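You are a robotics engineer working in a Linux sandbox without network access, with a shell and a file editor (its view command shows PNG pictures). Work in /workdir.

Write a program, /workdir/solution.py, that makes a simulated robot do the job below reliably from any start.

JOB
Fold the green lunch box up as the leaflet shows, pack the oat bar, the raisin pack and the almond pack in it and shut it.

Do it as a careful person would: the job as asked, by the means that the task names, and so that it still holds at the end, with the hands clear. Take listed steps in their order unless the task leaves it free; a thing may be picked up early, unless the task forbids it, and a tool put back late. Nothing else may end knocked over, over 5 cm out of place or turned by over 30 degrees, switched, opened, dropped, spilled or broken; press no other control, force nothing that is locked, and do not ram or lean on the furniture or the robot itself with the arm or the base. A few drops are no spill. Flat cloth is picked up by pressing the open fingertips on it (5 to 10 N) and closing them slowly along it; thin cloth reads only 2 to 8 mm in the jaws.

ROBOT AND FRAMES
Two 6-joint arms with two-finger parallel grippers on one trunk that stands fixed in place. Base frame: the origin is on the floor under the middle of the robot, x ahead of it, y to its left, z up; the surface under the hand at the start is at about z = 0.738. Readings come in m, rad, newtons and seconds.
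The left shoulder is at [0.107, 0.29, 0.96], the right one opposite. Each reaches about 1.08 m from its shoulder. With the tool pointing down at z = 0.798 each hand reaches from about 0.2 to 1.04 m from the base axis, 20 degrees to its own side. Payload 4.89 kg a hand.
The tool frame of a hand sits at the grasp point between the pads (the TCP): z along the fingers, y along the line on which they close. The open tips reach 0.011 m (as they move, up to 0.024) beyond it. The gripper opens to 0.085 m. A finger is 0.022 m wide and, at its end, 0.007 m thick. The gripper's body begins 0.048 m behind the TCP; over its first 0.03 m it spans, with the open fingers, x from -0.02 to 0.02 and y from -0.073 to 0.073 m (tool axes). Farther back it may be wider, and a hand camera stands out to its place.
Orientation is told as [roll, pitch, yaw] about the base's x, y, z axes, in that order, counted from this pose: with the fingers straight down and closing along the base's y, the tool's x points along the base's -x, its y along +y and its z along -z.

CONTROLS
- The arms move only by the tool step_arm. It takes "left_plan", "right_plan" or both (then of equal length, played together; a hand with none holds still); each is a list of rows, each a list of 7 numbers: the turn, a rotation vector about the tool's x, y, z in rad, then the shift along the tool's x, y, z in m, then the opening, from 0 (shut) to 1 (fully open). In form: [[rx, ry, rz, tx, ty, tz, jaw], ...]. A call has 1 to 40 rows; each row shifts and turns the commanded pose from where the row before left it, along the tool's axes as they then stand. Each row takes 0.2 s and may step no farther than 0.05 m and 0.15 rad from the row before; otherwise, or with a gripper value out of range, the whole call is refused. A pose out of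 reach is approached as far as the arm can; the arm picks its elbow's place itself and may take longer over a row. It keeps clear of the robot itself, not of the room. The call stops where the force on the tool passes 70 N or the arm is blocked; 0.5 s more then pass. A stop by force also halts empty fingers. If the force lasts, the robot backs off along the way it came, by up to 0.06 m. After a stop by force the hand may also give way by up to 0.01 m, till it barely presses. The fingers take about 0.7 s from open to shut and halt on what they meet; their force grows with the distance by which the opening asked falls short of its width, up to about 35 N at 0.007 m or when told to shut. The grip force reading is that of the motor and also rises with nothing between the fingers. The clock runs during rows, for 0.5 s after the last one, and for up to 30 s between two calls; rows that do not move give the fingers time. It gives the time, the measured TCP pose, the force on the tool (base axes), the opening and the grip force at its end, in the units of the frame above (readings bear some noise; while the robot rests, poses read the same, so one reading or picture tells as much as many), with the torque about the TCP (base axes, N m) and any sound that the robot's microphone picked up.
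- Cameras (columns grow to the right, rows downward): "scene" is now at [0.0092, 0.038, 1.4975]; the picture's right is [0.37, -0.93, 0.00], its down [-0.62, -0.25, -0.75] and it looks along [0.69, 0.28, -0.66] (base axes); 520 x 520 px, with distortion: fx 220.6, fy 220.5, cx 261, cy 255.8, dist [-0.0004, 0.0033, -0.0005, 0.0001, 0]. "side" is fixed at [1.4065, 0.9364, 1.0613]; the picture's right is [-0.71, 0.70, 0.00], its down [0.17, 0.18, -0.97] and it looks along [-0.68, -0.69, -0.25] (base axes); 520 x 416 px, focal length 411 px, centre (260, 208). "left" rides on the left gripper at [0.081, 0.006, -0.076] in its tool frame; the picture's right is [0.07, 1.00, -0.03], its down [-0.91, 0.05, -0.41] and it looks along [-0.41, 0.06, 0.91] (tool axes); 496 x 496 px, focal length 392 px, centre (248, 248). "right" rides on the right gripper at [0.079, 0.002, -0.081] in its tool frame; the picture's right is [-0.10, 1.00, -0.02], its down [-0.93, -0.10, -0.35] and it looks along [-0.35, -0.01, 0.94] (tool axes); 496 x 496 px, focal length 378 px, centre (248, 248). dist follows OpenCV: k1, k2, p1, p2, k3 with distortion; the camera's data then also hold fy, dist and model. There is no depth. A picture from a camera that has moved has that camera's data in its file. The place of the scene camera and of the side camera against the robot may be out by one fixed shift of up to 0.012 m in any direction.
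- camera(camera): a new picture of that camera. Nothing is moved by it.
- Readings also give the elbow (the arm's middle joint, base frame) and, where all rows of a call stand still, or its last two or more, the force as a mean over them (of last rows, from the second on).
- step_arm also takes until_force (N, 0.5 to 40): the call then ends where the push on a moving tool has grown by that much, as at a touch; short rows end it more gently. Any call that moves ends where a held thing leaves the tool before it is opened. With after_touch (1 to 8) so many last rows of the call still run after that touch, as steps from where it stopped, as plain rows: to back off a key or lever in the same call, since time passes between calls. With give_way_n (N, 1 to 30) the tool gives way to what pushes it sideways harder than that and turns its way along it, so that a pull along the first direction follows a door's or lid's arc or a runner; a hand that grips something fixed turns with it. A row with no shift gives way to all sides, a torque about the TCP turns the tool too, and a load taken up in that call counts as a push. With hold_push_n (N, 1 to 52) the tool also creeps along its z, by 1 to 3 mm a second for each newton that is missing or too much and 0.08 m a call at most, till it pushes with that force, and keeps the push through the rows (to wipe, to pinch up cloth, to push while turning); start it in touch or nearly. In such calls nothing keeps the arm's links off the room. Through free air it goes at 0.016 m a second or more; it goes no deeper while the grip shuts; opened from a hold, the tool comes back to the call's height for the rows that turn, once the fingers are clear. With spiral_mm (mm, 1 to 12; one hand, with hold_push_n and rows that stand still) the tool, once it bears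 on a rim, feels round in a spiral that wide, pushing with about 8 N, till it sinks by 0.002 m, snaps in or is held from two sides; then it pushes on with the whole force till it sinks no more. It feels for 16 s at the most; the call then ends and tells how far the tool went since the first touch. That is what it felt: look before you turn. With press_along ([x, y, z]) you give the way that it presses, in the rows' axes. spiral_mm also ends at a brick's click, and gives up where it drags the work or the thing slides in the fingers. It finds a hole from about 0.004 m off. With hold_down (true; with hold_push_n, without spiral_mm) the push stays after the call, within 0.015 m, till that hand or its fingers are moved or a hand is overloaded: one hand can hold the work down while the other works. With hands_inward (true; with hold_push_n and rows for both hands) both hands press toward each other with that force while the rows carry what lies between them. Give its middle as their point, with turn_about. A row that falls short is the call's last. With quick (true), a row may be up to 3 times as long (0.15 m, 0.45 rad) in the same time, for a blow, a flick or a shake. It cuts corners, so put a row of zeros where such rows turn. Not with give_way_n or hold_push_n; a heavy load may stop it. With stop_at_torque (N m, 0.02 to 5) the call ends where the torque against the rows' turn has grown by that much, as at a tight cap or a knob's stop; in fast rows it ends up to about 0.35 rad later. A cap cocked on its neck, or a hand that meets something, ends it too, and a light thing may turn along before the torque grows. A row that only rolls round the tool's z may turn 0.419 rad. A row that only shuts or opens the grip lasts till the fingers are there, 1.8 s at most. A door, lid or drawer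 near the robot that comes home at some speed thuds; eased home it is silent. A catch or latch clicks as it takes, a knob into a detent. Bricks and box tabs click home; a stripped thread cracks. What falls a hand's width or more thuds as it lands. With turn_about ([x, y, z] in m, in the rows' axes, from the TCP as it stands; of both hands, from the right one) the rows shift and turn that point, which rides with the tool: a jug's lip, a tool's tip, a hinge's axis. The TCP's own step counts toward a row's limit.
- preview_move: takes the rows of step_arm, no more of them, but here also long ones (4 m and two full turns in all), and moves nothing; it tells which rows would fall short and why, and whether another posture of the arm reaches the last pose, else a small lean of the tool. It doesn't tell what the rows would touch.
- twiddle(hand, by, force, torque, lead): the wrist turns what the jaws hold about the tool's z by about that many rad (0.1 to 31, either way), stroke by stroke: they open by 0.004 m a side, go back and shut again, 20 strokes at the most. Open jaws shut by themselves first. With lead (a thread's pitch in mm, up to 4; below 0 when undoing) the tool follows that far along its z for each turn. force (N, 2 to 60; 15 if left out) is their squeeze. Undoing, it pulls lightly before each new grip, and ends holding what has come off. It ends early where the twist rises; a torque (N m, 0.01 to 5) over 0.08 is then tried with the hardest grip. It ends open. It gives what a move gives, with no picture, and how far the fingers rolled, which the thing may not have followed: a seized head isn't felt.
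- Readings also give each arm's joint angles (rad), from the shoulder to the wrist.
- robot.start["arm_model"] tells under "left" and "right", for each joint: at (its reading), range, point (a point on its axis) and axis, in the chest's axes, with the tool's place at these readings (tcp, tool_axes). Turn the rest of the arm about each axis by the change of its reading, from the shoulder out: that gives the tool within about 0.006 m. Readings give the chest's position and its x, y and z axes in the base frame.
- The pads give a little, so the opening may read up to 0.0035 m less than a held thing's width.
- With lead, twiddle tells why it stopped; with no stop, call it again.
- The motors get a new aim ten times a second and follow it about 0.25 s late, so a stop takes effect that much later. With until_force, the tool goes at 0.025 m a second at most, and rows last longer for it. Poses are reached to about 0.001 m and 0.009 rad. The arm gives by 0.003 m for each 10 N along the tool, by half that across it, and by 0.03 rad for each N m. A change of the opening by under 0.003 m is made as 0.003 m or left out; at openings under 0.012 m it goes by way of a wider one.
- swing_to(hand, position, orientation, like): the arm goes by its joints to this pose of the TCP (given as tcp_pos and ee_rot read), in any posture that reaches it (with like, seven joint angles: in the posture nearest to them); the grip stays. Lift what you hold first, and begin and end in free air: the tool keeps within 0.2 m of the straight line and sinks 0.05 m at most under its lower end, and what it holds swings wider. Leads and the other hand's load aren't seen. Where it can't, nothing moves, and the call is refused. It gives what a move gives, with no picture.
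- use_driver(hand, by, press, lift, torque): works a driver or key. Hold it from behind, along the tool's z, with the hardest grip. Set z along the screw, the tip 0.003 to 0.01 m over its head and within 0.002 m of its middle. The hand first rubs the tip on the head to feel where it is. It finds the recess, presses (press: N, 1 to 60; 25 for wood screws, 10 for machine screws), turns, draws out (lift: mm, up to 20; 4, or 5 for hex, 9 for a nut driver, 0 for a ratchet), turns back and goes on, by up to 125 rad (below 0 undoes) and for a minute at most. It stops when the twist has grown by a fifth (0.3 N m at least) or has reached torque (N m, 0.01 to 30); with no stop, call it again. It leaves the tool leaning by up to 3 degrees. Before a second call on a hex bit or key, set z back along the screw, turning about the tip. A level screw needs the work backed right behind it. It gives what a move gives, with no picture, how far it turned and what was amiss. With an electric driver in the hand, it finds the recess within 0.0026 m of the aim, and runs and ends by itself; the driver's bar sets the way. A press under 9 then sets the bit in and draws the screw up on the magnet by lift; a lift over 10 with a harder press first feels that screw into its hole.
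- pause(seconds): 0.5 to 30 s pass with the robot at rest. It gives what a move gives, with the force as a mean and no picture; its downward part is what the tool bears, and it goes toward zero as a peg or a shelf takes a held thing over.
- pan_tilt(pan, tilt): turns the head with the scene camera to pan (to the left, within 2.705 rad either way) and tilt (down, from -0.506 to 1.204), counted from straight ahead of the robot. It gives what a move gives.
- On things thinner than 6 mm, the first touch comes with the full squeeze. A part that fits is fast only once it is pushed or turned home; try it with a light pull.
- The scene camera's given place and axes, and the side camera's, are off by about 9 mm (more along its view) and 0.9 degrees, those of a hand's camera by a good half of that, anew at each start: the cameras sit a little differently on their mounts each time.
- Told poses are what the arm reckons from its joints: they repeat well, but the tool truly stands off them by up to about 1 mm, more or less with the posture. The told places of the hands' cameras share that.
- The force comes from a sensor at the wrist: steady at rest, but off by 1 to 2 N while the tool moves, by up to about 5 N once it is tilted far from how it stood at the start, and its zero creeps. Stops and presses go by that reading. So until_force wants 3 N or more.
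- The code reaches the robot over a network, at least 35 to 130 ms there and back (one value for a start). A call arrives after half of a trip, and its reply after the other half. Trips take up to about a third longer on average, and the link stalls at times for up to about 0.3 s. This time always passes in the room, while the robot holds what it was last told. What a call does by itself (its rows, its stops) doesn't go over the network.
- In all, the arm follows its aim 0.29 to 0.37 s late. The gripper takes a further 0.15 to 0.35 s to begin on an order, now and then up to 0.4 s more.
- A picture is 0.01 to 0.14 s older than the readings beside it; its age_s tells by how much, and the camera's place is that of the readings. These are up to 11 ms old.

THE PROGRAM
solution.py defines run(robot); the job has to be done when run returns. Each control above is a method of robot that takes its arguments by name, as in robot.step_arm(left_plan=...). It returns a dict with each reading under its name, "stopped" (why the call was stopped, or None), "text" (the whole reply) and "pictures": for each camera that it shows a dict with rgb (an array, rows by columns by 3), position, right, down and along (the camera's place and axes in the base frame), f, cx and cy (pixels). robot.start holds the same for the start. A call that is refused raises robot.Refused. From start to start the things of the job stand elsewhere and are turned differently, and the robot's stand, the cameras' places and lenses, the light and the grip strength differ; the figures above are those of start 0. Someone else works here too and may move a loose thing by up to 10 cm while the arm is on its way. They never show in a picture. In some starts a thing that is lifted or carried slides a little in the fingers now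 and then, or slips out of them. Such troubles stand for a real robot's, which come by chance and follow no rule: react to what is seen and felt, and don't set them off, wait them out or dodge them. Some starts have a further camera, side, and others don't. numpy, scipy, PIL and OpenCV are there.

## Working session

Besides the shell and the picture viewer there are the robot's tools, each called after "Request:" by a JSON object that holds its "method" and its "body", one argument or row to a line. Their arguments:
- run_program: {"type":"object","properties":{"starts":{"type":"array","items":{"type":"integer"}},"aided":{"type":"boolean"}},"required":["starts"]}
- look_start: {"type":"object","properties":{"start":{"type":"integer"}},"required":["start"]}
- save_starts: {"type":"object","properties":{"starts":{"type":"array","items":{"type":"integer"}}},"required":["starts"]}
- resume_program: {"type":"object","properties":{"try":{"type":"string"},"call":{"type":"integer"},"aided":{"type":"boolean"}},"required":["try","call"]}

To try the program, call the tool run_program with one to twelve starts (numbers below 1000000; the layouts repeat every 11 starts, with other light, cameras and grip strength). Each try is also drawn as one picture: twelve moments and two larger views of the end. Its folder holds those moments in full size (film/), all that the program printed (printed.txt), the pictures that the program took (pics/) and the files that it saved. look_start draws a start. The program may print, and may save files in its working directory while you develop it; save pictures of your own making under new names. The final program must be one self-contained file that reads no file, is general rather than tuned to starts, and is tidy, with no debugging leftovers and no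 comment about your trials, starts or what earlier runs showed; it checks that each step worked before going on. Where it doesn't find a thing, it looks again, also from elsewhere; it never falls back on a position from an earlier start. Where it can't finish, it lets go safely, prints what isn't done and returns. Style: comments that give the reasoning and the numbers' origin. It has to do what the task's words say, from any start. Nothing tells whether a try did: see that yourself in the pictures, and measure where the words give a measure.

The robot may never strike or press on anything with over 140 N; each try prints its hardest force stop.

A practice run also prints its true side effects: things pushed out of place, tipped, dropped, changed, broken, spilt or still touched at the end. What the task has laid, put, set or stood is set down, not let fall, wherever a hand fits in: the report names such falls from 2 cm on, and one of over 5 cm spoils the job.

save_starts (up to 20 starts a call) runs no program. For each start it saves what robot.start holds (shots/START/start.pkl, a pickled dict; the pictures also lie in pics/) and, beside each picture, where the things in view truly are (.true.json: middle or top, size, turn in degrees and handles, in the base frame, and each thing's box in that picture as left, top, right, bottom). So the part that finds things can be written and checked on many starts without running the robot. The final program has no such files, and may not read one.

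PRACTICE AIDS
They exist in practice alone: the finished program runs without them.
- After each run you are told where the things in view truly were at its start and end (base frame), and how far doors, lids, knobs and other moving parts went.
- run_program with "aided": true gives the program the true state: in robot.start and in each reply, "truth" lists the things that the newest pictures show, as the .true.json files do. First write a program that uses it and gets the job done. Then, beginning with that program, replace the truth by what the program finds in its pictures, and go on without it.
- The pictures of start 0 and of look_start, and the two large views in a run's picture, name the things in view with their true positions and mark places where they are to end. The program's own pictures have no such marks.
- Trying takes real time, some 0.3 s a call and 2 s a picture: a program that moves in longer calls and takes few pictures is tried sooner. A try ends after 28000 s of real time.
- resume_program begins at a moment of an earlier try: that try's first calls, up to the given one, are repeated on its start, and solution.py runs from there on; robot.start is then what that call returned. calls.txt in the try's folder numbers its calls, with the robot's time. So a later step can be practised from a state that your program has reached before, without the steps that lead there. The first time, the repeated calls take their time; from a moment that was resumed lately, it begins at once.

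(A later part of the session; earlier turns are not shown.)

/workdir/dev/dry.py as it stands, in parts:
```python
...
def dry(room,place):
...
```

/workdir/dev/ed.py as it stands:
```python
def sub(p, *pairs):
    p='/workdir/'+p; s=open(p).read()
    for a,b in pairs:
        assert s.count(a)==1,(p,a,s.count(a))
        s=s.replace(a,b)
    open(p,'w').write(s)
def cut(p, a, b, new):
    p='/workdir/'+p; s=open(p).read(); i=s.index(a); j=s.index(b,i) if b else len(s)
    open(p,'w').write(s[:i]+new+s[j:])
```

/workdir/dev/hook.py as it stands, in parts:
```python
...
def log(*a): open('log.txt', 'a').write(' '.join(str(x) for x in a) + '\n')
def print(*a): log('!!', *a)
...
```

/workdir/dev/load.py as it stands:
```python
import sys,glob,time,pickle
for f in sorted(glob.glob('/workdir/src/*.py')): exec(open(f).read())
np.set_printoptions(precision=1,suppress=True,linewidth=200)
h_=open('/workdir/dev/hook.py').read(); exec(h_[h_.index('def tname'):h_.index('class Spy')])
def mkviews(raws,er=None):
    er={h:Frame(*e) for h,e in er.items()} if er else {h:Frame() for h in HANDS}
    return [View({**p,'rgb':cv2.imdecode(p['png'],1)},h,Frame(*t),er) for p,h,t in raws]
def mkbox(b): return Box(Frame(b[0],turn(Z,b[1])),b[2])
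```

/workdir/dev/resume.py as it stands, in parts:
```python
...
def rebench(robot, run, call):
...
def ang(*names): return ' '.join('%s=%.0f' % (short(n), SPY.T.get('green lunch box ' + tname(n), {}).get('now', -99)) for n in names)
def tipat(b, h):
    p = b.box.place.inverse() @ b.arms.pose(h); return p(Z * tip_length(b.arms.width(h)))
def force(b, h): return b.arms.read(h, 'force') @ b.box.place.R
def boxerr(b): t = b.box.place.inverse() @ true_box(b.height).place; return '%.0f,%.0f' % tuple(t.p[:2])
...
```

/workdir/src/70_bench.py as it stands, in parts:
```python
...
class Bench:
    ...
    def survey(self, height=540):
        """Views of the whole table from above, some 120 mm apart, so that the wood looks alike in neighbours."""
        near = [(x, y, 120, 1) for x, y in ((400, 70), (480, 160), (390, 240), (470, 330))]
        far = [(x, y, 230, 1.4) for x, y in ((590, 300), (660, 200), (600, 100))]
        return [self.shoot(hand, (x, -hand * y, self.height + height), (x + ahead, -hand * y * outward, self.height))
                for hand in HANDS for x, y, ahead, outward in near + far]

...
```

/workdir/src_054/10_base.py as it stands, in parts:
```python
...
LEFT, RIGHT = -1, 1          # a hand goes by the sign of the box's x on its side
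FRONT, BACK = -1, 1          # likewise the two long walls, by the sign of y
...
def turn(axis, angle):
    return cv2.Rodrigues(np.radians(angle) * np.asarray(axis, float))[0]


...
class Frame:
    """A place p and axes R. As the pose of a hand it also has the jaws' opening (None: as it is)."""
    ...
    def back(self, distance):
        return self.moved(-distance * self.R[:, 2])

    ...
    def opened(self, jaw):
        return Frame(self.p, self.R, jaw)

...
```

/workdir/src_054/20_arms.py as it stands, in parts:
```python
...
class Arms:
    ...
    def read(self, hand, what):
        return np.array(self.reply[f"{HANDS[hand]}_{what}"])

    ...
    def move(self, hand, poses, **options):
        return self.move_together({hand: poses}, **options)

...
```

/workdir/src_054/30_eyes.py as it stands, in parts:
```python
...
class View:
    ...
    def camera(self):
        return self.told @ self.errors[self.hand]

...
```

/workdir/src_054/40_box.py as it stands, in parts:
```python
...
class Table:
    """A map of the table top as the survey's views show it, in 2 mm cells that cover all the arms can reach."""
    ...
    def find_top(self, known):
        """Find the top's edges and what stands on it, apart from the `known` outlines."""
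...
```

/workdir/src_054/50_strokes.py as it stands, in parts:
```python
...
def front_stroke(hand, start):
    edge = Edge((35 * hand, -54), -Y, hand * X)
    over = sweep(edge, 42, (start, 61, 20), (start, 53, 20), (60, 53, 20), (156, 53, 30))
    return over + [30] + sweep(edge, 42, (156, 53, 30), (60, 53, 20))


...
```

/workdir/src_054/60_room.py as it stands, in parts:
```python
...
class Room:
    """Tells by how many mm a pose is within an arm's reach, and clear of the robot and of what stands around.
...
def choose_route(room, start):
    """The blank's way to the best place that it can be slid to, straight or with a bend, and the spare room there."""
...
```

```bash
cd /workdir && cat src/70_bench.py src/80_fold.py src/90_run.py
```

```text
# ---------------------------------------------------------------- moving about and looking

DOWN = np.diag([-1.0, 1, -1])          # fingers down, camera toward the robot
LEVEL = 370                            # the hands cross the table this high, above all that stands on it


def heading(pose):
    return Frame(R=pose.R @ DOWN).yaw


def crossing(hand, points):
    """How far these points lie over on the other arm's side."""
    return np.maximum(hand * np.asarray(points)[..., 1], 0)


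class Bench:
    """The robot at its table, and what it knows of the things there."""

    def __init__(self, robot):
        self.arms = Arms(robot)
        self.eyes, self.room = Eyes(robot, self.arms), Room(robot.start)
        self.height = 738          # the task's figure, good to 10 mm, till the blank has been touched
        self.box, self.locked, self.snacks = None, set(), {}

    def within_reach(self, hand, pose):
        inward = unit((self.room.shoulders[hand] - pose.p) * [1, 1, 0])
        while self.room.reach(hand, pose.p, pose.R) < 5:
            pose = pose.moved(5 * inward)
        return pose

    def travel(self, hand, pose, level=LEVEL):
        """Up, across and down to a pose. The wrist can't turn all round, so wide turns go by the mean heading."""
        start = self.arms.aim[hand]
        way = [end.above(self.height + level) for end in (start, pose)]
        if abs(heading(start) - heading(pose)) > 120:
            way.insert(1, Frame((way[0].p + way[1].p) / 2, turn(Z, (heading(start) + heading(pose)) / 2) @ DOWN))
        # The hand follows late and so cuts corners: each corner is given twice.
        self.arms.move(hand, [self.within_reach(hand, corner) for corner in way for _ in range(2)] + [pose] * 2, step=45)

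    def hop(self, hand, pose):
        """Travel from one pose at the box to another, given in the box frame."""
        self.travel(hand, self.box.place @ pose, OVER_BOX)

    def make_way(self, hand, *points):
        """Send the other hand out, 350 mm to the side of the middle line and of where this one is or goes."""
        aside = 350 + crossing(hand, [self.arms.aim[hand].p, *points]).max()
        pose = Frame([420, hand * aside, self.height + LEVEL], DOWN, OPEN)
        if np.linalg.norm(self.arms.aim[-hand].p - pose.p) > 30:
            self.travel(-hand, pose)

    def travel_alone(self, hand, pose, *later):
        self.make_way(hand, pose.p, *later)
        self.travel(hand, pose)

    def shoot(self, hand, eye, target, camera=-X):
        """A picture by one hand, while the other rests."""
        self.travel_alone(hand, self.within_reach(hand, self.eyes.pose(hand, eye, target, camera)))
        return self.eyes.view(hand)

    def survey(self, height=540):
        """Views of the whole table from above, some 120 mm apart, so that the wood looks alike in neighbours."""
        near = [(x, y, 120, 1) for x, y in ((400, 70), (480, 160), (390, 240), (470, 330))]
        far = [(x, y, 230, 1.4) for x, y in ((590, 300), (660, 200), (600, 100))]
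        return [self.shoot(hand, (x, -hand * y, self.height + height), (x + ahead, -hand * y * outward, self.height))
                for hand in HANDS for x, y, ahead, outward in near + far]

    def lookout(self, hand, number=0):
        return self.within_reach(hand, self.box.place @ lookout(hand, number))

    def lock(self, *panels):
        """The tabs hold these panels square, so they need no more measuring."""
        self.locked.update(panels)
        self.box.angles.update(dict.fromkeys(panels, 90))

    def views_of_box(self, lookouts):
        arms, views = self.arms, []
        # The hand that is farther across leaves first. One at the box stays low, under the other arm's elbow.
        for hand in sorted(HANDS, key=lambda hand: hand * self.box.place.inverse()(arms.aim[hand].p)[0]):
            way = self.lookout(hand).p - arms.aim[hand].p
            if np.linalg.norm(way) > 20:
                self.travel(hand, self.lookout(hand), OVER_BOX if np.linalg.norm(way[:2]) < 240 else LEVEL)
        for number in lookouts:
            arms.move_together({hand: [self.lookout(hand, number)] * 2 for hand in HANDS}, step=45)
            views += [self.eyes.view(hand) for hand in HANDS]
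        return views

    def look(self, expected=None, calibrate=False):
        """Measure the box from four sides, and once more with views from farther off if it matches badly (snacks
        in it cost 0.17). `expected` has the angles that the last step should have left."""
        bent = [name for name, angle in self.box.angles.items() if angle and name not in self.locked]
        for lookouts, enough in (((3, 2, 1, 0) if calibrate else (1, 0), 0.75), ((2, 1, 0), 0.65)):
            self.box, quality = fit_box(self.views_of_box(lookouts), self.box, bent, expected, calibrate)
            if quality > enough:
                return
        raise Setback("the box isn't where or how it should be")

    def check_place(self, hand):
        box, _ = fit_box([self.eyes.view(hand)], self.box)
        shift = self.box.place.inverse() @ box.place
        if np.linalg.norm(shift.p) > 10 or abs(shift.yaw) > 4:
            raise Setback("the box has been moved")

    def arrive(self, hand, pose):
        """Travel to a pose at the box, and see on the way that nobody has moved the box since the last look."""
        self.hop(hand, pose.back(25).moved(60 * Z).opened(OPEN))
        self.check_place(hand)
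        self.arms.move(hand, [self.box.place @ pose.back(25).moved(25 * Z)] * 4 + [self.box.place @ pose], step=20)


# ---------------------------------------------------------------- folding

def spot_blank(bench):
    """Survey the table for the blank, if need be from two heights; gives the views."""
    for height in (540, 620):
        views = bench.survey(height)
        bench.box = Table(views, bench.height).find_blank()
        if bench.box:
            return views
    raise Setback("the blank is nowhere to be seen")


def sight_blank(bench, hand, *guesses):
    """Look for the flat blank near these places, else over the whole table."""
    middle = guesses[-1]([0, 60, 0])
    views = [bench.shoot(hand, middle + [x, -hand * y, 480], middle) for x, y in ((-200, 120), (-120, -30))]
    bench.box, quality = max((fit_box(views, Box(guess)) for guess in guesses), key=lambda fit: fit[1])
    if quality < 0.85:
        spot_blank(bench)


def feel_height(bench):
    """Touch the blank, which tells the table's height if the blank was still under the fingers."""
    for _ in range(3):
        place = bench.box.place
        probe = tip(place(CARD * Z), camera=-X, jaw=OPEN)
        hand = max(HANDS, key=lambda hand: bench.room.reach(hand, probe.p, probe.R))
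        bench.travel_alone(hand, probe.back(30))
        touched = bench.arms.touch(hand, probe.back(-30))
        if touched:
            place = place.moved((touched.p - probe.p) * Z)
            bench.height = place.p[2]
        sight_blank(bench, hand, place)
        if touched and np.linalg.norm(bench.box.place.p - place.p) < 40:
            return
    raise Setback("the table's height can't be felt")


def slide_blank(bench, goal, tolerance):
    """Drag the blank under open fingertips. It lags by a fifth of the way, so it goes in stages. It turns with the
    fingers only while it slides, by a degree in 8 mm at best: so they add small circles where the way is too short."""
    arms = bench.arms
    for attempt in range(12):
        place = bench.box.place
        rest = place.inverse() @ goal
        way, swing = np.linalg.norm(rest.p), abs(rest.yaw)
        if way + 4 * swing < tolerance + 2 * attempt:
            return
        share = 1.15 / np.ceil((way + 4 * swing) / 190)
        stage = [between(place, goal, part) for part in np.linspace(0, share, 36)]
        phases = np.linspace(0, 360 * np.ceil(max(0, 8 * swing - way) * share / 63), 36)
        grip = tip(CARD * Z, camera=-stage[18].R[0], jaw=OPEN)
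        hand = max(HANDS, key=lambda hand: min(bench.room.spare_at(stage, hand, [grip]).min(), 40)
                   - 0.05 * crossing(hand, stage[18].p))
        bench.travel_alone(hand, place @ grip.back(10), stage[-1].p)
        grip = grip.back(-8)          # the arm gives 0.5 mm a newton, and the drag wants 12 N or more
        with suppress(Setback):
            arms.move(hand, [place @ grip], step=5)
            arms.move(hand, [(step @ grip).moved(10 * (turn(Z, phase) @ X - X)) for step, phase in zip(stage, phases)])
        sight_blank(bench, hand, place, stage[29])
    raise Setback("the blank doesn't slide to its place")


@contextmanager
def other_hand_works(bench, hand):
    """This hand first sees that the box is held where it should be. However its work ends, it leaves the box
    before the holding hand does."""
    bench.check_place(hand)
    try:
        yield
    except Setback:
        bench.arms.move(hand, [bench.arms.aim[hand].back(70)], step=10)
        raise
    finally:
        bench.travel(hand, bench.lookout(hand), OVER_BOX)


@contextmanager
def holding(bench, hand, hold):
    """Press the box on the table. The arm gives sideways too as it presses, which would use up some of the
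    friction, so the hand is then shifted (1 mm for 5 N) till only the preload is left of that force."""
    arms, place = bench.arms, bench.box.place
    bench.arrive(hand, hold.pose.back(12))
    arms.move(hand, [place @ hold.pose], step=6)
    try:
        arms.press(hand, hold.force)
        sideways = arms.read(hand, "force") * [1, 1, 0] + place.R @ hold.preload
        arms.press(hand, hold.force, [arms.aim[hand].moved(sideways / 5)] * 3)
        with other_hand_works(bench, -hand):
            yield
    finally:
        arms.ease(hand)
        arms.move(hand, [arms.aim[hand].back(90)])


@contextmanager
def pinching(bench, hand, pinch):
    arms = bench.arms
    bench.arrive(hand, pinch[0])
    try:
        arms.move(hand, [bench.box.place @ pose for pose in pinch])
        with other_hand_works(bench, -hand):
            yield
    finally:
        arms.move(hand, [arms.aim[hand].opened(28)] * 4 + [arms.aim[hand].opened(28).back(90)])


def play(bench, hand, stroke, travel=True):
    """Do a stroke at the box as it was last seen."""
    if travel:
        bench.hop(hand, stroke[0])
    for moving, part in groupby(stroke, lambda item: isinstance(item, Frame)):
        if moving:
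            bench.arms.move(hand, [bench.box.place @ pose for pose in part])
        else:
            bench.arms.wait(sum(part))


def lift(bench, hand, edge):
    """The finger has to slide along the very table, or it would ride over the edge: so it feels for the table."""
    arms, place = bench.arms, bench.box.place
    beside = place @ pad(edge, edge.length + 8, 0, 5)
    bench.travel(hand, beside.moved(8 * Z), OVER_BOX)
    touched = arms.touch(hand, beside.moved(-6 * Z))
    if not touched:
        raise Setback("no table beside the card")
    down = (touched.p[2] - beside.p[2] - 1.3) * Z
    stroke = [pose.moved(down) for pose in lift_stroke(edge)]
    arms.move(hand, [beside.moved(down)] + [place @ stroke[0]] * 3, step=3)
    play(bench, hand, stroke, travel=False)


def step(bench, what, action, expected, done=None):
    """Act and look till the step is done: by default, till no panel is over 12 degrees short of its angle."""
    for attempt in range(5):
        if done() if done else all(bench.box.angles[name] > angle - 12 for name, angle in expected.items()):
            return
        if attempt < 4:
            try:
                action(attempt)
            except Setback as setback:
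                print(f"{what}: {setback}")
            bench.look(expected)
    raise Setback(f"could not {what}")


def handier(bench, work):
    return max(HANDS, key=lambda hand: bench.room.spare_for([bench.box.place], hand, work)[0])


def free_edge(bench, name):
    """Where the middle of a panel's free edge is, on its underside, in the box frame."""
    out = PANELS[name].out
    return folded(bench.box.angles)[name](out * np.max(corners(name) @ out))


def fold_long_walls(bench):
    back, front = ("wall", BACK), ("wall", FRONT)

    def lift_front(_):
        hand = handier(bench, front_work)
        with holding(bench, -hand, floor_hold(-hand)):
            lift(bench, hand, front_edge(hand))

    def bend_front(_):
        hand = handier(bench, front_work)
        with holding(bench, -hand, floor_hold(-hand)):
            play(bench, hand, front_stroke(hand, np.clip(bench.box.angles[front] - 8, 18, 50)))

    def lift_flap(_):
        hand = handier(bench, flap_work)
        with holding(bench, -hand, lid_hold(-hand)):
            lift(bench, hand, flap_edge(hand))

    def bend_back(_):
        hand = handier(bench, back_work)
        with holding(bench, -hand, side_hold(-hand)):
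            play(bench, hand, back_stroke(hand))

    def push_back(attempt):
        hand = handier(bench, push_work)
        with holding(bench, -hand, side_hold(-hand)):
            play(bench, hand, push_stroke(hand, min(60, bench.box.angles[back] - 4), 30 + 30 * attempt))

    def straighten_lid(attempt):
        hand = handier(bench, back_work)
        with holding(bench, -hand, side_hold(-hand)):
            play(bench, hand, open_stroke(bench.box.angles, {back: 60 - 5 * attempt, "lid": 0}))

    step(bench, "lift the front wall", lift_front, {front: 28}, lambda: free_edge(bench, front)[2] > 16)
    step(bench, "set the front wall upright", bend_front, {front: 86})
    step(bench, "lift the flap", lift_flap, {"flap": 25}, lambda: free_edge(bench, "flap")[2] > 14)
    step(bench, "bend the back wall up", bend_back, {back: 65, "lid": 5}, lambda: bench.box.angles[back] > 48)
    step(bench, "set the back wall upright", push_back, {back: 90})
    # Where the lid's crease has given too, the flap hangs over the floor, in the hands' way.
    step(bench, "straighten the lid", straighten_lid, {back: 70, "lid": 8}, lambda: free_edge(bench, "flap")[1] > 14)


def fold_ears(bench):
    for hand in HANDS:
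        ears = {("ear", hand, end): 90 for end in (BACK, FRONT)}

        def open_ears():          # from 70 degrees on, the side wall pushes an ear the rest of the way
            return [ear for ear in ears if bench.box.angles[ear] < 70]

        def bend(_):
            with pinching(bench, -hand, front_pinch(-hand)):
                for _, _, end in open_ears():
                    play(bench, hand, ear_stroke(hand, end))

        step(bench, f"fold the {HANDS[hand]} ears in", bend, ears, lambda: not open_ears())


def raise_sides(bench):
    for hand in HANDS:
        outer, rim, inner = ((part, hand) for part in ("outer", "rim", "inner"))

        def lift_side(_):
            with holding(bench, -hand, middle_hold(-hand)):
                lift(bench, hand, side_edge(hand))

        def bend(_):
            with holding(bench, -hand, middle_hold(-hand)):
                play(bench, hand, side_stroke(hand))

        step(bench, f"lift the {HANDS[hand]} side", lift_side, {rim: 7, inner: 17}, lambda: free_edge(bench, inner)[2] > 14)
        step(bench, f"raise the {HANDS[hand]} side", bend, {outer: 45}, lambda: bench.box.angles[outer] > 30)


def roll_sides(bench):
    arms = bench.arms
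    for hand in HANDS:
        outer, rim, inner = square = {(part, hand): 90 for part in ("outer", "rim", "inner")}
        home = arms.clicks + 2          # each of the two tabs clicks

        def roll(attempt):
            angles = bench.box.angles
            with pinching(bench, -hand, front_pinch(-hand)):
                if angles["wall", BACK] < 83:
                    play(bench, hand, draw_stroke(hand, angles["wall", BACK]))
                if angles[rim] + angles[inner] < 40:
                    play(bench, hand, iron_stroke(hand))
                play(bench, hand, roll_stroke(hand))
            bench.look(square)
            if bench.box.angles[outer] < 80:
                raise Setback("it sprang back")
            play(bench, hand, seat_stroke(hand))
            arms.press(hand, 30 + 4 * attempt)
            arms.ease(hand)

        step(bench, f"roll the {HANDS[hand]} side in", roll, square, lambda: arms.clicks >= home)
        bench.lock(*square, ("ear", hand, FRONT), ("ear", hand, BACK))
    bench.lock(("wall", FRONT), ("wall", BACK))


def fold_lid(bench):
    for hand in HANDS:
        def bend_wing(attempt):
            with pinching(bench, -hand, side_pinch(-hand)):
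                play(bench, hand, wing_stroke(hand, 1 + 8 * attempt))

        wing = ("wing", hand)
        step(bench, f"fold the {HANDS[hand]} wing", bend_wing, {wing: 95}, lambda: bench.box.angles[wing] > 89)

    def bend_flap(_):
        hand = handier(bench, lid_work)
        with pinching(bench, -hand, side_pinch(-hand)):
            play(bench, hand, flap_stroke(hand, bench.box.angles["lid"], bench.box.angles["flap"]))

    def lean_back(attempt):
        hand = handier(bench, lid_work)
        with pinching(bench, -hand, side_pinch(-hand)):
            play(bench, hand, open_stroke(bench.box.angles, {"lid": -48 - 6 * attempt, "flap": 55}))

    step(bench, "fold the flap", bend_flap, {"flap": 62})
    step(bench, "lean the lid back", lean_back, {"lid": -18}, lambda: bench.box.angles["lid"] < -12)


def shut_lid(bench):
    def tuck(_):
        hand = handier(bench, tuck_work)
        with holding(bench, -hand, rim_hold(-hand)):
            play(bench, hand, tuck_stroke(hand, bench.box.angles["lid"]))
            bench.arms.move(hand, [bench.arms.aim[hand].moved(-5 * Z)] * 3, step=2)

    step(bench, "shut the lid", tuck, {"lid": 90, "flap": 90}, lambda: bench.box.angles["lid"] > 86)


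# ---------------------------------------------------------------- the job

def take_stock(bench):
    """Find the blank, the table's height and extent, and the snacks."""
    views = spot_blank(bench)
    feel_height(bench)
    bench.room.table = table = Table(views, bench.height)
    for name in SNACKS:
        bench.snacks[name] = spot_snack(bench, name, views) or spot_snack(bench, name, bench.survey(420))
        if not bench.snacks[name]:
            raise Setback(f"the {name} is nowhere to be seen")
    table.find_top(footprint(table.find_blank().place) + [snack_outline(*snack) for snack in bench.snacks.items()])


def lay_out(bench):
    """Clear the way and slide the blank along it. Where room is short, it is set more closely once the cameras have
    been calibrated on it."""
    route, spare = choose_route(bench.room, bench.box.place)
    clear_snacks(bench, passage(route), 18)
    for place in route[1:]:
        slide_blank(bench, place, 25)
    bench.look(calibrate=True)
    slide_blank(bench, route[-1], max(spare, 8))
    for name in SNACKS:
        sight_snack(bench, name)
    clear_snacks(bench, [bench.box.place], 35)
    bench.look()


STEPS = [("look over the table", take_stock), ("lay the blank out", lay_out),
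         ("fold the front and back wall up", fold_long_walls), ("fold the ears in", fold_ears),
         ("raise the side walls", raise_sides), ("roll the inner walls in", roll_sides),
         ("fold the lid's wings and flap", fold_lid), ("pack the snacks", pack_snacks), ("shut the lid", shut_lid)]


def run(robot):
    bench = Bench(robot)
    for number, (_, work) in enumerate(STEPS):
        try:
            work(bench)
        except (Setback, robot.Refused) as reason:
            print(f"Giving up, as {reason}. Not done: {', '.join(what for what, _ in STEPS[number:])}.")
            break
    for hand in HANDS:
        with suppress(Setback, robot.Refused):
            bench.make_way(hand)
```

```bash
cd /workdir && cat dev/dry.py dev/mk.sh dev/resume.py dev/hook.py; ls runs | tail -30
```

```text
# dry run of the folding with the ball model: least margins per call site
exec(open('/workdir/dev/load.py').read()); import traceback
class Fake:
    def __getattr__(s,k): return lambda **kw: dict(text='click click',stopped=None,**{n+'_force':[0,0,0] for n in HANDS.values()})
def dry(room,place):
    global fit_box
    b=Bench.__new__(Bench); a=b.arms=Arms.__new__(Arms); a.robot=Fake(); a.clicks=0; b.room=room; b.height=place.p[2]; b.box=Box(place); b.locked=set()
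    a.aim={h:b.lookout(h) for h in HANDS}; a.pose=lambda h:a.aim[h]; a.touch=lambda h,p,force=3:(a.move(h,[p.moved(6*Z)]),a.aim[h])[1]
    b.eyes=Fake(); b.eyes.view=lambda h:None; b.check_place=lambda h:None
    fit_box=lambda v,box,l,e,c:(Box(box.place,{**box.angles,**(e or {})}),1)
    R=[]
    def row(h,p):
        st=[f.name for f in traceback.extract_stack() if f.name not in('<module>','dry','row','<listcomp>','<dictcomp>','move','move_together','step','__enter__','__exit__','hop','views_of_box')]
        a.aim[h]=p; R.append((HANDS[h][0]+':'+'>'.join(st),h,p,a.aim[-h]))
    a.row=row
    b.look(calibrate=True)
    for w in (fold_long_walls,fold_ears,raise_sides,roll_sides,fold_lid,shut_lid):
        if w is roll_sides: b.box.angles['wall',BACK]=68
        w(b)
    o={}; r=room.RADII; tb=room.table
    for k,h,p,q in R:
        B,re=room.posture(h,p.p,p.R); O=room.posture(-h,q.p,q.R)[0]; G=np.linalg.norm(B[:,None]-O,axis=-1)-r[:,None]-r; G[:5,:5]=99
        for n,v in(('reach',re+10),('obs',(np.hypot(tb.at(tb.to_obstacle,B),(B[:,2]-place.p[2]-350).clip(0))-r).min()),('plate',(np.hypot((B[:,0]-160).clip(0),(B[:,2]-812).clip(0))-r).min()),('arm',G.min())):
            o[n,k]=min(o.get((n,k),99),v)
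    return o
for f in sys.argv[2:]:
    c='/tmp/room_'+f.split('/')[-1]+'.pkl'; D=pickle.load(open(f+'/survey.pkl','rb')); room=Room(D['start']); tb=room.table=Table([],D['height'])
    if not glob.glob(c):
        tb=room.table=Table(mkviews(D['views']),D['height']); tb.find_top(D['known']); g=choose_route(room,mkbox(D['box']).place)[0][-1]; pickle.dump((tb.to_edge,tb.to_obstacle,g.p,g.R),open(c,'wb'))
    tb.to_edge,tb.to_obstacle,*g=pickle.load(open(c,'rb')); g=Frame(*g)
    o=dry(room,g); print(f.split('_')[-1],g.p[:2],round(g.yaw),' | '.join('%s %d %s'%(k[0],v,k[1]) for k,v in sorted(o.items(),key=lambda e:e[1])[:7] if v<float(sys.argv[1])))
#!/bin/bash
# no args: final program. Otherwise: with the dev hook and these options, e.g. mk.sh "truth=True,upto=3" [extra files]
cat /workdir/src/*.py > /workdir/solution.py
if [ $# -gt 0 ]; then cat /workdir/dev/hook.py >> /workdir/solution.py; echo "OPT.update($1)" >> /workdir/solution.py; shift; [ $# -gt 0 ] && cat "$@" >> /workdir/solution.py; fi
python3 -m py_compile /workdir/solution.py


# ======== dev: rebuild the bench of an earlier try at a call
def rebench(robot, run, call):
    global SPY; SPY = Spy(robot)
    S = pickle.load(open(f'/workdir/runs/{run}/survey.pkl', 'rb')); F = pickle.load(open(f'/workdir/runs/{run}/fits.pkl', 'rb'))
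    SPY.start = {**robot.start, **S['start']}; b = Bench(SPY); b.height = S['height']
    f = [f for f in F if f['n'] <= call and len(f['views']) > 1][-1]
    b.box = Box(Frame(f['got'][0], turn(Z, f['got'][1])), f['got'][2])
    b.eyes.errors.update({h: Frame(*e) for h, e in f['errors'].items()})
    er = {h: Frame() for h in HANDS}
    b.room.table = Table([View({**p, 'rgb': cv2.imdecode(p['png'], 1)}, h, Frame(*t), er) for p, h, t in S['views']], b.height); _top(b.room.table, S['known'])
    return b
def ang(*names): return ' '.join('%s=%.0f' % (short(n), SPY.T.get('green lunch box ' + tname(n), {}).get('now', -99)) for n in names)
def tipat(b, h):
    p = b.box.place.inverse() @ b.arms.pose(h); return p(Z * tip_length(b.arms.width(h)))
def force(b, h): return b.arms.read(h, 'force') @ b.box.place.R
def boxerr(b): t = b.box.place.inverse() @ true_box(b.height).place; return '%.0f,%.0f' % tuple(t.p[:2])
def trace(b, hand, stroke, names, every=4, travel=True):
    if travel: b.hop(hand, stroke[0])
    i = 0
    for moving, part in groupby(stroke, lambda item: isinstance(item, Frame)):
        part = list(part)
        if not moving: b.arms.wait(sum(part)); log('w', force(b, hand), ang(*names)); continue
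        k = 0
        while k < len(part):
            n = every(i) if callable(every) else every
            b.arms.move(hand, [b.box.place @ p for p in part[k:k + n]]); i += len(part[k:k + n]); k += n
            log(i, tipat(b, hand).round(), force(b, hand), ang(*names), boxerr(b))


# ======== dev hook
import pickle, time, sys, traceback, builtins
np.set_printoptions(precision=1, suppress=True, linewidth=200)
OPT = dict(truth=False, upto=99, state=None, verbose=False)
def log(*a): open('log.txt', 'a').write(' '.join(str(x) for x in a) + '\n')
def print(*a): log('!!', *a)
def tname(n):
    if isinstance(n, str): return {'lid': 'lid', 'flap': 'tuck flap'}[n]
    if n[0] == 'wall': return ('front', 'back')[n[1] > 0] + ' wall'
    return HANDS[n[1]] + ' ' + (('front', 'back')[n[2] > 0] + ' ear' if n[0] == 'ear' else dict(outer='outer wall', rim='wall top', inner='inner wall', wing='lid wing')[n[0]])
def margins(room, g): return ' '.join(w.__name__[:-5] + ':%d,%d' % tuple(room.spare_for([g], h, w)[0] for h in HANDS) for w in (ear_work, side_work, roll_work, wing_work, flap_work, back_work, push_work, front_work, lid_work, tuck_work)) + ' look:' + ','.join('%d' % min(room.spare_at([g], h, [lookout(h, n)], lookout(-h, n))[0] for h in HANDS) for n in range(4))
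def short(n): return ''.join(w[0] for w in tname(n).split())
class Spy:
    def __init__(s, robot):
        s.rb, s.T, s.n, s.fresh, s.t = robot, {}, 0, set(), 0; s.Refused = robot.Refused; s.start = robot.start; s.note(robot.start)
    def note(s, r):
        t = r.get('truth'); t = t['things'] if isinstance(t, dict) else t
        for x in t or []: s.T[x['name']] = x; s.fresh.add(x['name'])
        s.t = r.get('time', s.t)
    def __getattr__(s, k):
        def call(**kw):
            r = getattr(s.rb, k)(**kw); s.n += 1; s.note(r)
            ex = [l[:110] for l in r['text'].split('\n') if ('heard' in l or 'out of reach' in l or 'stopped' in l and 'until_force' not in kw and ('held thing' not in l or OPT['verbose']))]
            if ex: log('   >>', s.n, ex)
            return r
        return call
DUMP = []
_vi = View.__init__
def vi(s, p, hand, tool, errors):
    _vi(s, p, hand, tool, errors); s.raw = ({**{k: v for k, v in p.items() if k != 'rgb'}, 'png': cv2.imencode('.png', np.array(p['rgb']))[1]}, hand, (tool.p, tool.R))
View.__init__ = vi
def true_box(z):
    b = SPY.T.get('green lunch box')
    return b and Box(Frame([1000 * b['centre'][0], 1000 * b['centre'][1], z], turn(Z, b['yaw'])), {n: SPY.T.get('green lunch box ' + tname(n), {}).get('now', 0) if n != 'floor' else 0 for n in PANELS})
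def flatbox(b): return b and (b.place.p, b.place.yaw, b.angles)
_fit = fit_box
def fit_box(views, box, loose=(), expected=None, calibrate=False):
    t0 = time.process_time(); er = {h: (e.p, e.R) for h, e in views[0].errors.items()}
    b, q = _fit(views, box, loose, expected, calibrate); t = true_box(b.place.p[2])
    DUMP.append(dict(n=SPY.n, views=[v.raw for v in views], box=flatbox(box), loose=loose, expected=expected, calibrate=calibrate, errors=er, true=flatbox(t), got=flatbox(b), q=q))
    d = (t or box).place.inverse() @ b.place; m = box.place.inverse() @ b.place
    if len(views) > 3 or t and np.linalg.norm(d.p) > (13 if len(views) > 1 else 5) or OPT['verbose']:
        ang = ' '.join(f"{short(n)}={b.angles[n]:.0f}" + (f"/{t.angles[n]:.0f}" if t else '') for n in PANELS if n != 'floor' and len(views) > 3 and (n in (expected or {}) or n[0] not in ('rim', 'inner') and (abs(b.angles[n] - (t or box).angles[n]) > 7 or abs(b.angles[n] - box.angles[n]) > 9)))
        log(f"{SPY.n} fit{len(views)} q{q:.2f} mv {m.p[0]:.0f},{m.p[1]:.0f},{m.yaw:.0f}" + (f" err {d.p[0]:.0f},{d.p[1]:.0f},{d.yaw:.0f}" if t else ''), ang)
    if OPT['truth'] and t and len(views) > 3:
        b = Box(b.place, {n: t.angles[n] if (n in loose or n in (expected or {})) else b.angles[n] for n in PANELS})
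    return b, q
_choose = choose_route
def choose_route(room, start):
    rt = _choose(room, start); g = rt[0][-1]; log('place', len(rt[0]), int(rt[1]), g.p, round(g.yaw), margins(room, g), SPY.T.get('green lunch box', {}).get('foot_top_z')); return rt
_top = Table.find_top
def top(s, known):
    pickle.dump(dict(views=[v.raw for v in s.views], height=s.plane.p[2], known=known, box=flatbox(BENCH.box), start={k: SPY.start[k] for k in ('chest position', 'arm_model')}), open('survey.pkl', 'wb')); _top(s, known)
Table.find_top = top
_ss = sight_snack
def sight_snack(bench, name):
    _ss(bench, name); g = bench.snacks[name]; t = SPY.T.get(name); b = bench.box.place.inverse() @ g.place
    log(SPY.n, name[:3], 'box %.0f,%.0f,%.0f yaw %.0f s%.2f q%.2f' % (*b.p, b.yaw, g.scale, g.score), 'err %.0f,%.0f' % tuple(g.place.p[:2] - 1000 * np.array(t['centre'][:2])) + f" tilt {t['tilt']}" if t else '')
_pick = pick
def pick(bench, name, hand, place, lean):
    r = _pick(bench, name, hand, place, lean); a = bench.arms; log(SPY.n, 'pick', HANDS[hand], 'jaw %.1f w %.1f F %.0f' % (a.aim[hand].jaw, a.width(hand), a.read(hand, 'grasp_force')), SPY.T.get(name, {}).get('size', '')); return r
_bi = Bench.__init__
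def bi(s, robot):
    global BENCH; BENCH = s; _bi(s, robot)
Bench.__init__ = bi
_run = run
def run(robot):
    global SPY; SPY = Spy(robot); del STEPS[OPT['upto']:]; t0 = time.time()
    try: _run(SPY)
    except Exception: log(traceback.format_exc()[-900:])
    finally: pickle.dump(DUMP, open('fits.pkl', 'wb')); log('end', SPY.n, 'calls', SPY.t, 's; real', int(time.time() - t0), 'cpu', int(time.process_time()))
052_start4
053_start4
054_start0
054_start1
054_start10
054_start2
054_start3
054_start4
054_start5
054_start6
054_start7
054_start8
054_start9
055_start101
055_start102
055_start103
055_start104
055_start105
055_start106
055_start107
055_start108
055_start109
055_start110
055_start112
055_start113
056_start102
057_start102
058_start102
059_start102
060_start102
```

```bash
cd /workdir && cat > /tmp/dry2.py <<'E'
src=open('/workdir/dev/dry.py').read().split("for f in sys.argv[2:]:")[0]
exec(src)
for f in sys.argv[2:]:
    c='/tmp/room_'+f.split('/')[-1]+'.pkl'; D=pickle.load(open(f+'/survey.pkl','rb')); room=Room(D['start']); tb=room.table=Table([],D['height'])
    if not glob.glob(c):
        tb=room.table=Table(mkviews(D['views']),D['height']); tb.find_top(D['known']); g=choose_route(room,mkbox(D['box']).place)[0][-1]; pickle.dump((tb.to_edge,tb.to_obstacle,g.p,g.R),open(c,'wb'))
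    tb.to_edge,tb.to_obstacle,*g=pickle.load(open(c,'rb')); g0=Frame(*g)
    for dy in (-5,0,5):
        g=g0@Frame(R=turn(Z,dy))
        o=dry(room,g); print(f.split('_')[-1],g.p[:2],round(g.yaw),' | '.join('%s %d %s'%(k[0],v,k[1]) for k,v in sorted(o.items(),key=lambda e:e[1])[:7] if v<float(sys.argv[1])))
E
cp /tmp/dry2.py dev/dry_yaw.py; dev/mk.sh; python3 dev/dry_yaw.py 25 runs/055_start102 runs/055_start113; grep -n "place\|>>\|!!" runs/055_start102/log.txt | head -30
```

```text
start102 [ 540. -216.] -70 obs -6 l:fold_lid>bend_wing>play>travel | obs -6 l:fold_lid>bend_wing>play | obs 17 l:fold_ears>bend>play | obs 18 l:fold_ears>bend>play>travel | obs 20 l:fold_long_walls>lift_flap>holding | obs 20 l:fold_long_walls>lift_flap>holding>press | obs 20 l:fold_long_walls>lift_flap>holding>ease
start102 [ 540. -216.] -65 arm 16 l:roll_sides>roll>play | arm 20 l:fold_lid>lean_back>play>travel | arm 20 l:fold_lid>lean_back>play | obs 22 l:fold_lid>bend_wing>play>travel | obs 22 l:fold_lid>bend_wing>play | arm 23 l:fold_lid>look>travel
start102 [ 540. -216.] -60 arm 7 l:roll_sides>roll>play | arm 13 l:fold_lid>lean_back>play>travel | arm 13 l:fold_lid>lean_back>play | arm 16 l:fold_lid>look>travel | reach 20 r:fold_long_walls>push_back>play | arm 23 r:fold_long_walls>lift_flap>lift | arm 23 r:fold_long_walls>lift_flap>lift>play
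start113 [ 540. -216.] -70 obs -8 l:fold_lid>bend_wing>play>travel | obs -8 l:fold_lid>bend_wing>play | obs 13 l:fold_ears>bend>play>travel | obs 13 l:fold_ears>bend>play | obs 18 l:fold_long_walls>lift_flap>holding | obs 18 l:fold_long_walls>lift_flap>holding>press | obs 18 l:fold_long_walls>lift_flap>holding>ease
start113 [ 540. -216.] -65 arm 16 l:roll_sides>roll>play | arm 20 l:fold_lid>lean_back>play>travel | arm 20 l:fold_lid>lean_back>play | obs 20 l:fold_lid>bend_wing>play>travel | obs 20 l:fold_lid>bend_wing>play | arm 24 l:fold_lid>look>travel
start113 [ 540. -216.] -60 arm 7 l:roll_sides>roll>play | arm 13 l:fold_lid>lean_back>play>travel | arm 13 l:fold_lid>lean_back>play | arm 16 l:fold_lid>look>travel | reach 20 r:fold_long_walls>push_back>play | arm 23 r:fold_long_walls>lift_flap>lift | arm 23 r:fold_long_walls>lift_flap>lift>play
1:place 3 16 [ 540.  -216.   735.5] -65 ear:49,58 side:58,58 roll:16,42 wing:22,36 flap:-55,29 back:-55,56 push:-55,18 front:4,58 lid:39,19 tuck:33,58 look:58,58,44,58 [0.735, 0.738]
2:!! set the raisin pack aside: the fingers met something over the raisin pack
6:   >> 70 ['heard: crack']
8:!! set the oat bar aside: it slipped out of the fingers
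11:!! set the oat bar aside: it slipped out of the fingers
21:   >> 206 ['stopped in row 32 (left hand): the force on the tool passed its limit at 70 N (the readings are from after the']
22:!! set the front wall upright: the arm stopped: stopped in row 32 (left hand): the force on the tool passed its limit at 70 N (the readings are from after the stop); the commanded pose is now the measured one
36:   >> 447 ['heard: click, click']
39:   >> 481 ['heard: click, click']
42:   >> 520 ['left hand out of reach, approached as far as the arm can: row 3 (row 3: the arm would meet the other arm; shor']
43:!! Giving up, as the arm stopped: out of reach. Not done: fold the lid's wings and flap, pack the snacks, shut the lid.
```

```bash
cd /workdir && python3 - <<'E'
exec(open('/workdir/dev/ed.py').read())
sub('src/80_fold.py',("""        arms.move(hand, [arms.aim[hand].opened(28)] * 4 + [arms.aim[hand].opened(28).back(90)])
""","""        loose = arms.aim[hand].opened(28)
        arms.move(hand, [loose] * 4 + [loose.back(45)])
"""))
E
dev/mk.sh; python3 dev/dry_yaw.py 40 runs/055_start102; sed -n 15,26p runs/055_start102/log.txt; grep -n "^20[0-9] \|^20[0-9]:" runs/055_start102/calls.txt | cut -c1-200; head -3 runs/055_start102/calls.txt | cut -c1-300
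```

```text
start102 [ 540. -216.] -70 obs -6 l:fold_lid>bend_wing>play>travel | obs -6 l:fold_lid>bend_wing>play | obs 17 l:fold_ears>bend>play | obs 18 l:fold_ears>bend>play>travel | obs 20 l:fold_long_walls>lift_flap>holding | obs 20 l:fold_long_walls>lift_flap>holding>press | obs 20 l:fold_long_walls>lift_flap>holding>ease
start102 [ 540. -216.] -65 arm 16 l:roll_sides>roll>play | arm 20 l:fold_lid>lean_back>play>travel | arm 20 l:fold_lid>lean_back>play | obs 22 l:fold_lid>bend_wing>play>travel | obs 22 l:fold_lid>bend_wing>play | arm 28 r:fold_long_walls>lift_flap>lift | arm 28 r:fold_long_walls>lift_flap>lift>play
start102 [ 540. -216.] -60 arm 7 l:roll_sides>roll>play | arm 13 l:fold_lid>lean_back>play>travel | arm 13 l:fold_lid>lean_back>play | reach 20 r:fold_long_walls>push_back>play | arm 23 r:fold_long_walls>lift_flap>lift | arm 23 r:fold_long_walls>lift_flap>lift>play | arm 23 l:roll_sides>roll>play>travel
150 rai box -286,-99,16 yaw -90 s1.09 q0.95 err 0,-1 tilt 0
153 oat box -244,110,16 yaw 109 s0.93 q0.90 err 0,0 tilt 0
163 pick left jaw 23.4 w 26.9 F 15 [0.086, 0.032, 0.016]
168 oat box -280,128,16 yaw 90 s0.93 q0.90 err 0,-0 tilt 0
176 fit4 q0.98 mv -0,-0,-0 err 1,0,-0 
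197 fit4 q0.98 mv -1,1,1 err 0,0,-0 fw=21/22
   >> 206 ['stopped in row 32 (left hand): the force on the tool passed its limit at 70 N (the readings are from after the']
!! set the front wall upright: the arm stopped: stopped in row 32 (left hand): the force on the tool passed its limit at 70 N (the readings are from after the stop); the commanded pose is now the measured one
217 fit4 q0.98 mv 0,4,3 err 1,-0,0 fw=72/72
238 fit4 q0.98 mv -1,0,2 err 1,-0,0 fw=85/85
259 fit4 q0.98 mv -2,0,-0 err 0,0,-0 tf=22/23
279 fit4 q0.97 mv 0,0,-0 err 0,0,-0 bw=60/60 l=0/1
200:200 456.0 s step_arm
201:201 457.1 s step_arm
202:202 459.0 s step_arm
203:203 460.3 s step_arm
204:204 460.4 s camera
205:205 464.4 s step_arm
206:206 471.7 s step_arm
207:207 474.0 s step_arm
208:208 477.5 s step_arm
209:209 478.9 s step_arm
1 1.1 s pause
2 1.1 s camera
3 1.2 s camera
```

```bash
cd /workdir && cat > /tmp/x.py <<'E'
def run(robot):
    b = rebench(robot, '055_start102', 205)
    hand = RIGHT
    stroke = front_stroke(hand, np.clip(b.box.angles['wall', FRONT] - 8, 18, 50))
    poses = stroke[:stroke.index(30)]
    log('n', len(poses), 'L', tipat(b, LEFT), force(b, LEFT), 'R', tipat(b, RIGHT))
    for part in (poses[:22], poses[22:26], poses[26:28], poses[28:29], poses[29:30], poses[30:31], poses[31:]):
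        try: b.arms.move(hand, [b.box.place @ p for p in part])
        except Setback as e: log('stop', str(e)[:60])
        log('L', tipat(b, LEFT), force(b, LEFT), 'R', tipat(b, RIGHT), force(b, RIGHT), ang(('wall', FRONT)), boxerr(b))
    SPY.pan_tilt(pan=-0.4, tilt=0.95)
    for c in ('scene', 'left', 'right', 'side'):
        try: SPY.camera(camera=c)
        except Exception as e: pass
E
dev/mk.sh "truth=False" dev/resume.py /tmp/x.py
```

```text
(no output)
```

Request:
{"method": "resume_program", "body": {
  "try": "055_start102",
  "call": 205,
  "aided": true
}}

```text
start 102: the program ran to its end; ended at 465 s after 16 calls; force stops 0; side effects: lb oats broken; lb raisins is still touched; lb oats was dropped, not set down; picture: runs/061_start102/film.png
truly, at the start (base frame, m): green lunch box middle [0.76, -0.322, 0.737], turned -3.0 degrees; oat bar middle [0.578, -0.046, 0.744], turned 111.0 degrees; green lunch box inside top [0.761, -0.318, 0.739], turned -3.0 degrees; raisin pack middle [0.494, -0.141, 0.744], turned -176.0 degrees; almond pack middle [1.115, -0.377, 0.744], turned 0.0 degrees; green lunch box left front ear middle [0.646, -0.397, 0.737], turned to 0.0 degrees (shut 90.0, open 0.0); green lunch box left inner wall middle [0.581, -0.313, 0.737], turned to -0.0 degrees (shut 90.0, open 0.0); green lunch box left wall top middle [0.611, -0.315, 0.737], turned to -0.0 degrees (shut 90.0, open 0.0); green lunch box left outer wall middle [0.642, -0.316, 0.737], turned to 0.0 degrees (shut 90.0, open 0.0); green lunch box front wall middle [0.757, -0.403, 0.737], turned to -0.0 degrees (shut 90.0, open 0.0); leaflet middle [0.868, 0.122, 0.868], turned 13.0 degrees; green lunch box left lid wing middle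 [0.669, -0.155, 0.737], turned to 0.0 degrees (shut 90.0, open 0.0); green lunch box tuck flap middle [0.772, -0.084, 0.737], turned to 0.0 degrees (shut 90.0, open 0.0); green lunch box left back ear middle [0.653, -0.236, 0.737], turned to 0.0 degrees (shut 90.0, open 0.0); green lunch box lid middle [0.768, -0.16, 0.737], turned to 0.0 degrees (shut 90.0, open 0.0); green lunch box right front ear middle [0.868, -0.407, 0.737], turned to 0.0 degrees (shut 90.0, open 0.0)
truly, at the end (base frame, m): green lunch box middle [0.584, -0.258, 0.737], turned -44.0 degrees; oat bar middle [0.555, 0.086, 0.744], turned 15.0 degrees; green lunch box inside top [0.587, -0.255, 0.738], turned -44.0 degrees; raisin pack middle [0.334, -0.015, 0.744], turned -155.0 degrees; almond pack middle [1.115, -0.377, 0.744], turned 0.0 degrees; green lunch box front wall middle [0.527, -0.316, 0.737], turned to 0.1 degrees (shut 90.0, open 0.0); green lunch box left outer wall middle [0.499, -0.175, 0.737], turned to 0.2 degrees (shut 90.0, open 0.0); green lunch box left front ear middle [0.449, -0.237, 0.737], turned to 0.0 degrees (shut 90.0, open 0.0); green lunch box back wall middle [0.641, -0.199, 0.737], turned to 0.0 degrees (shut 90.0, open 0.0); green lunch box left wall top middle [0.477, -0.153, 0.737], turned to 0.0 degrees (shut 90.0, open 0.0); green lunch box left back ear middle [0.561, -0.123, 0.737], turned to 0.0 degrees (shut 90.0, open 0.0); green lunch box left inner wall middle [0.456, -0.132, 0.737], turned to -0.0 degrees (shut 90.0, open 0.0); green lunch box right outer wall middle [0.669, -0.341, 0.737], turned to 0.3 degrees (shut 90.0, open 0.0); green lunch box right front ear middle [0.607, -0.393, 0.737], turned to 0.0 degrees (shut 90.0, open 0.0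); green lunch box right back ear middle [0.719, -0.278, 0.737], turned to 0.1 degrees (shut 90.0, open 0.0); green lunch box right wall top middle [0.691, -0.362, 0.737], turned to 0.0 degrees (shut 90.0, open 0.0)
truly, parts that move: green lunch box left front ear turns from 90 (shut) to 0 (open) degrees: 0 at the start, 0 to 0 on the way, 0 at the end; green lunch box left inner wall turns from 90 (shut) to 0 (open) degrees: -0 at the start, -0 to -0 on the way, -0 at the end; green lunch box left wall top turns from 90 (shut) to 0 (open) degrees: -0 at the start, -0 to -0 on the way, 0 at the end; green lunch box left outer wall turns from 90 (shut) to 0 (open) degrees: 0 at the start, 0 to 0.2 on the way, 0.2 at the end; green lunch box front wall turns from 90 (shut) to 0 (open) degrees: -0 at the start, -0 to 0.1 on the way, 0.1 at the end; green lunch box left lid wing turns from 90 (shut) to 0 (open) degrees: 0 at the start, 0 to 0 on the way, 0 at the end; green lunch box tuck flap turns from 90 (shut) to 0 (open) degrees: 0 at the start, 0 to 0 on the way, 0 at the end; green lunch box left back ear turns from 90 (shut) to 0 (open) degrees: 0 at the start, 0 to 0 on the way, 0 at the end
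```

```bash
cd /workdir; cat runs/061_start102/log.txt; ls runs/061_start102/pics runs/055_start102/film; sed -n 195,212p runs/061_start102/calls.txt
```

```text
n 32 L [-289.5 -118.8   18.3] [-2.8  0.2 35. ] R [ 304.3 -301.8  726.8]
L [-289.5 -118.8   18.3] [-3.3  0.6 35. ] R [ 32.9 -24.9  49.4] [-0.3  0.7  0.8] fw=0 56,20
L [-289.5 -118.8   18.3] [-3.2  0.4 35.4] R [ 32.3 -12.5  44.1] [0.  1.  1.2] fw=0 56,20
L [-289.5 -118.8   18.3] [-3.4  0.2 35.3] R [33.  -7.8 40.5] [-0.6  0.6  1.6] fw=0 56,20
L [-289.5 -118.8   18.3] [-3.   0.6 35.1] R [32.6 -4.9 37.6] [-0.3  1.2  0.9] fw=0 56,20
L [-289.5 -118.8   18.3] [-3.2  0.3 35.5] R [32.9 -3.2 35.1] [-0.7  1.2  1. ] fw=0 56,20
L [-289.5 -118.8   18.3] [-2.2  0.9 34.4] R [33.1 -1.8 32.8] [-0.4  1.1  1.2] fw=0 56,20
L [-289.5 -118.8   18.3] [-3.4  0.6 35.5] R [32.4 -0.2 30.3] [-0.5  0.9  0.8] fw=0 56,20
runs/055_start102/film:
00_0s.png
01_38s.png
02_100s.png
03_144s.png
04_214s.png
05_315s.png
06_433s.png
07_606s.png
08_846s.png
09_997s.png
10_1174s.png
11_1351s.png

runs/061_start102/pics:
245_left.json
245_left.png
246_right.json
246_right.png
257_scene.json
257_scene.png
258_left.json
258_left.png
259_right.json
259_right.png
260_side.json
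260_side.png
195 427.6 s step_arm
196 427.6 s camera
197 427.7 s camera
198 433.9 s step_arm
199 434.0 s camera
200 436.7 s step_arm
201 437.8 s step_arm
202 439.7 s step_arm
203 441.0 s step_arm
204 441.1 s camera
205 443.4 s step_arm
206 444.5 s pause
207 444.5 s camera
208 444.6 s camera
209 454.7 s step_arm
210 457.0 s step_arm
211 458.6 s step_arm
212 459.9 s step_arm
```

```bash
cd /workdir && python3 - <<'E'
import pickle,cv2,numpy as np
F=pickle.load(open('runs/055_start102/fits.pkl','rb'))
ims=[]
for f in F:
    if 197<=f['n']<=226:
        print(f['n'],len(f['views']),np.round(f['got'][0],1),round(f['got'][1],1),'true',np.round(f['true'][0],1),f['true'][1])
        if f['n'] in (204,) or (len(f['views'])==1 and f['n']>222): ims.append(cv2.imdecode(f['views'][0][0]['png'],1)[:,:,::-1])
cv2.imwrite('/tmp/a.png',np.hstack(ims))
E
```

```text
197 4 [ 542.2 -216.4  735.5] -64.2 true [ 542.  -216.   735.5] -64.0
199 1 [ 543.3 -215.9  735.5] -64.1 true [ 542.  -216.   735.5] -64.0
204 1 [ 542.1 -216.7  735.5] -64.2 true [ 542.  -216.   735.5] -64.0
217 4 [ 546.1 -214.5  735.5] -61.7 true [ 546.  -214.   735.5] -62.0
219 1 [ 546.4 -213.9  735.5] -61.5 true [ 546.  -214.   735.5] -62.0
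224 1 [ 546.4 -214.9  735.5] -61.7 true [ 546.  -214.   735.5] -62.0
```

View /tmp/a.png

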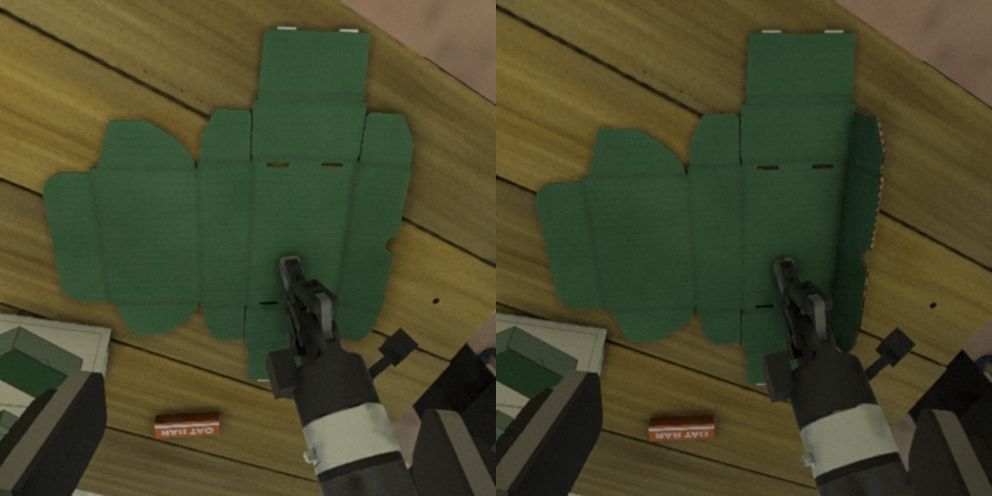

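```bash
cd /workdir; grep -h "fw=[78][0-9]/" runs/054*/log.txt runs/055*/log.txt | awk '{print $5, $8}' | grep fw | tr '\n' ';'; grep -l "passed its limit" runs/05[0-9]*/log.txt runs/04[0-9]*/log.txt
```

```text
0,-1,-1 fw=84/84;0,0,-1 fw=84/84;0,-1,-1 fw=84/84;-1,-0,1 fw=84/85;-1,1,2 fw=84/84;0,-0,-1 fw=85/85;0,-1,-1 fw=84/84;1,-1,-1 fw=85/85;0,1,-2 fw=83/83;1,-0,-1 fw=84/84;1,-1,-1 fw=84/84;-1,-1,1 fw=85/86;0,4,3 fw=72/72;-1,0,2 fw=85/85;1,0,-2 fw=83/83;1,-1,-1 fw=84/84;1,0,-1 fw=83/84;0,-0,-1 fw=83/84;0,-1,-1 fw=84/84;1,-0,-1 fw=84/84;1,1,-2 fw=84/84;0,-1,-1 fw=84/85;-1,0,1 fw=84/84;-2,1,2 fw=84/84;runs/055_start102/log.txt
runs/046_start5/log.txt
```

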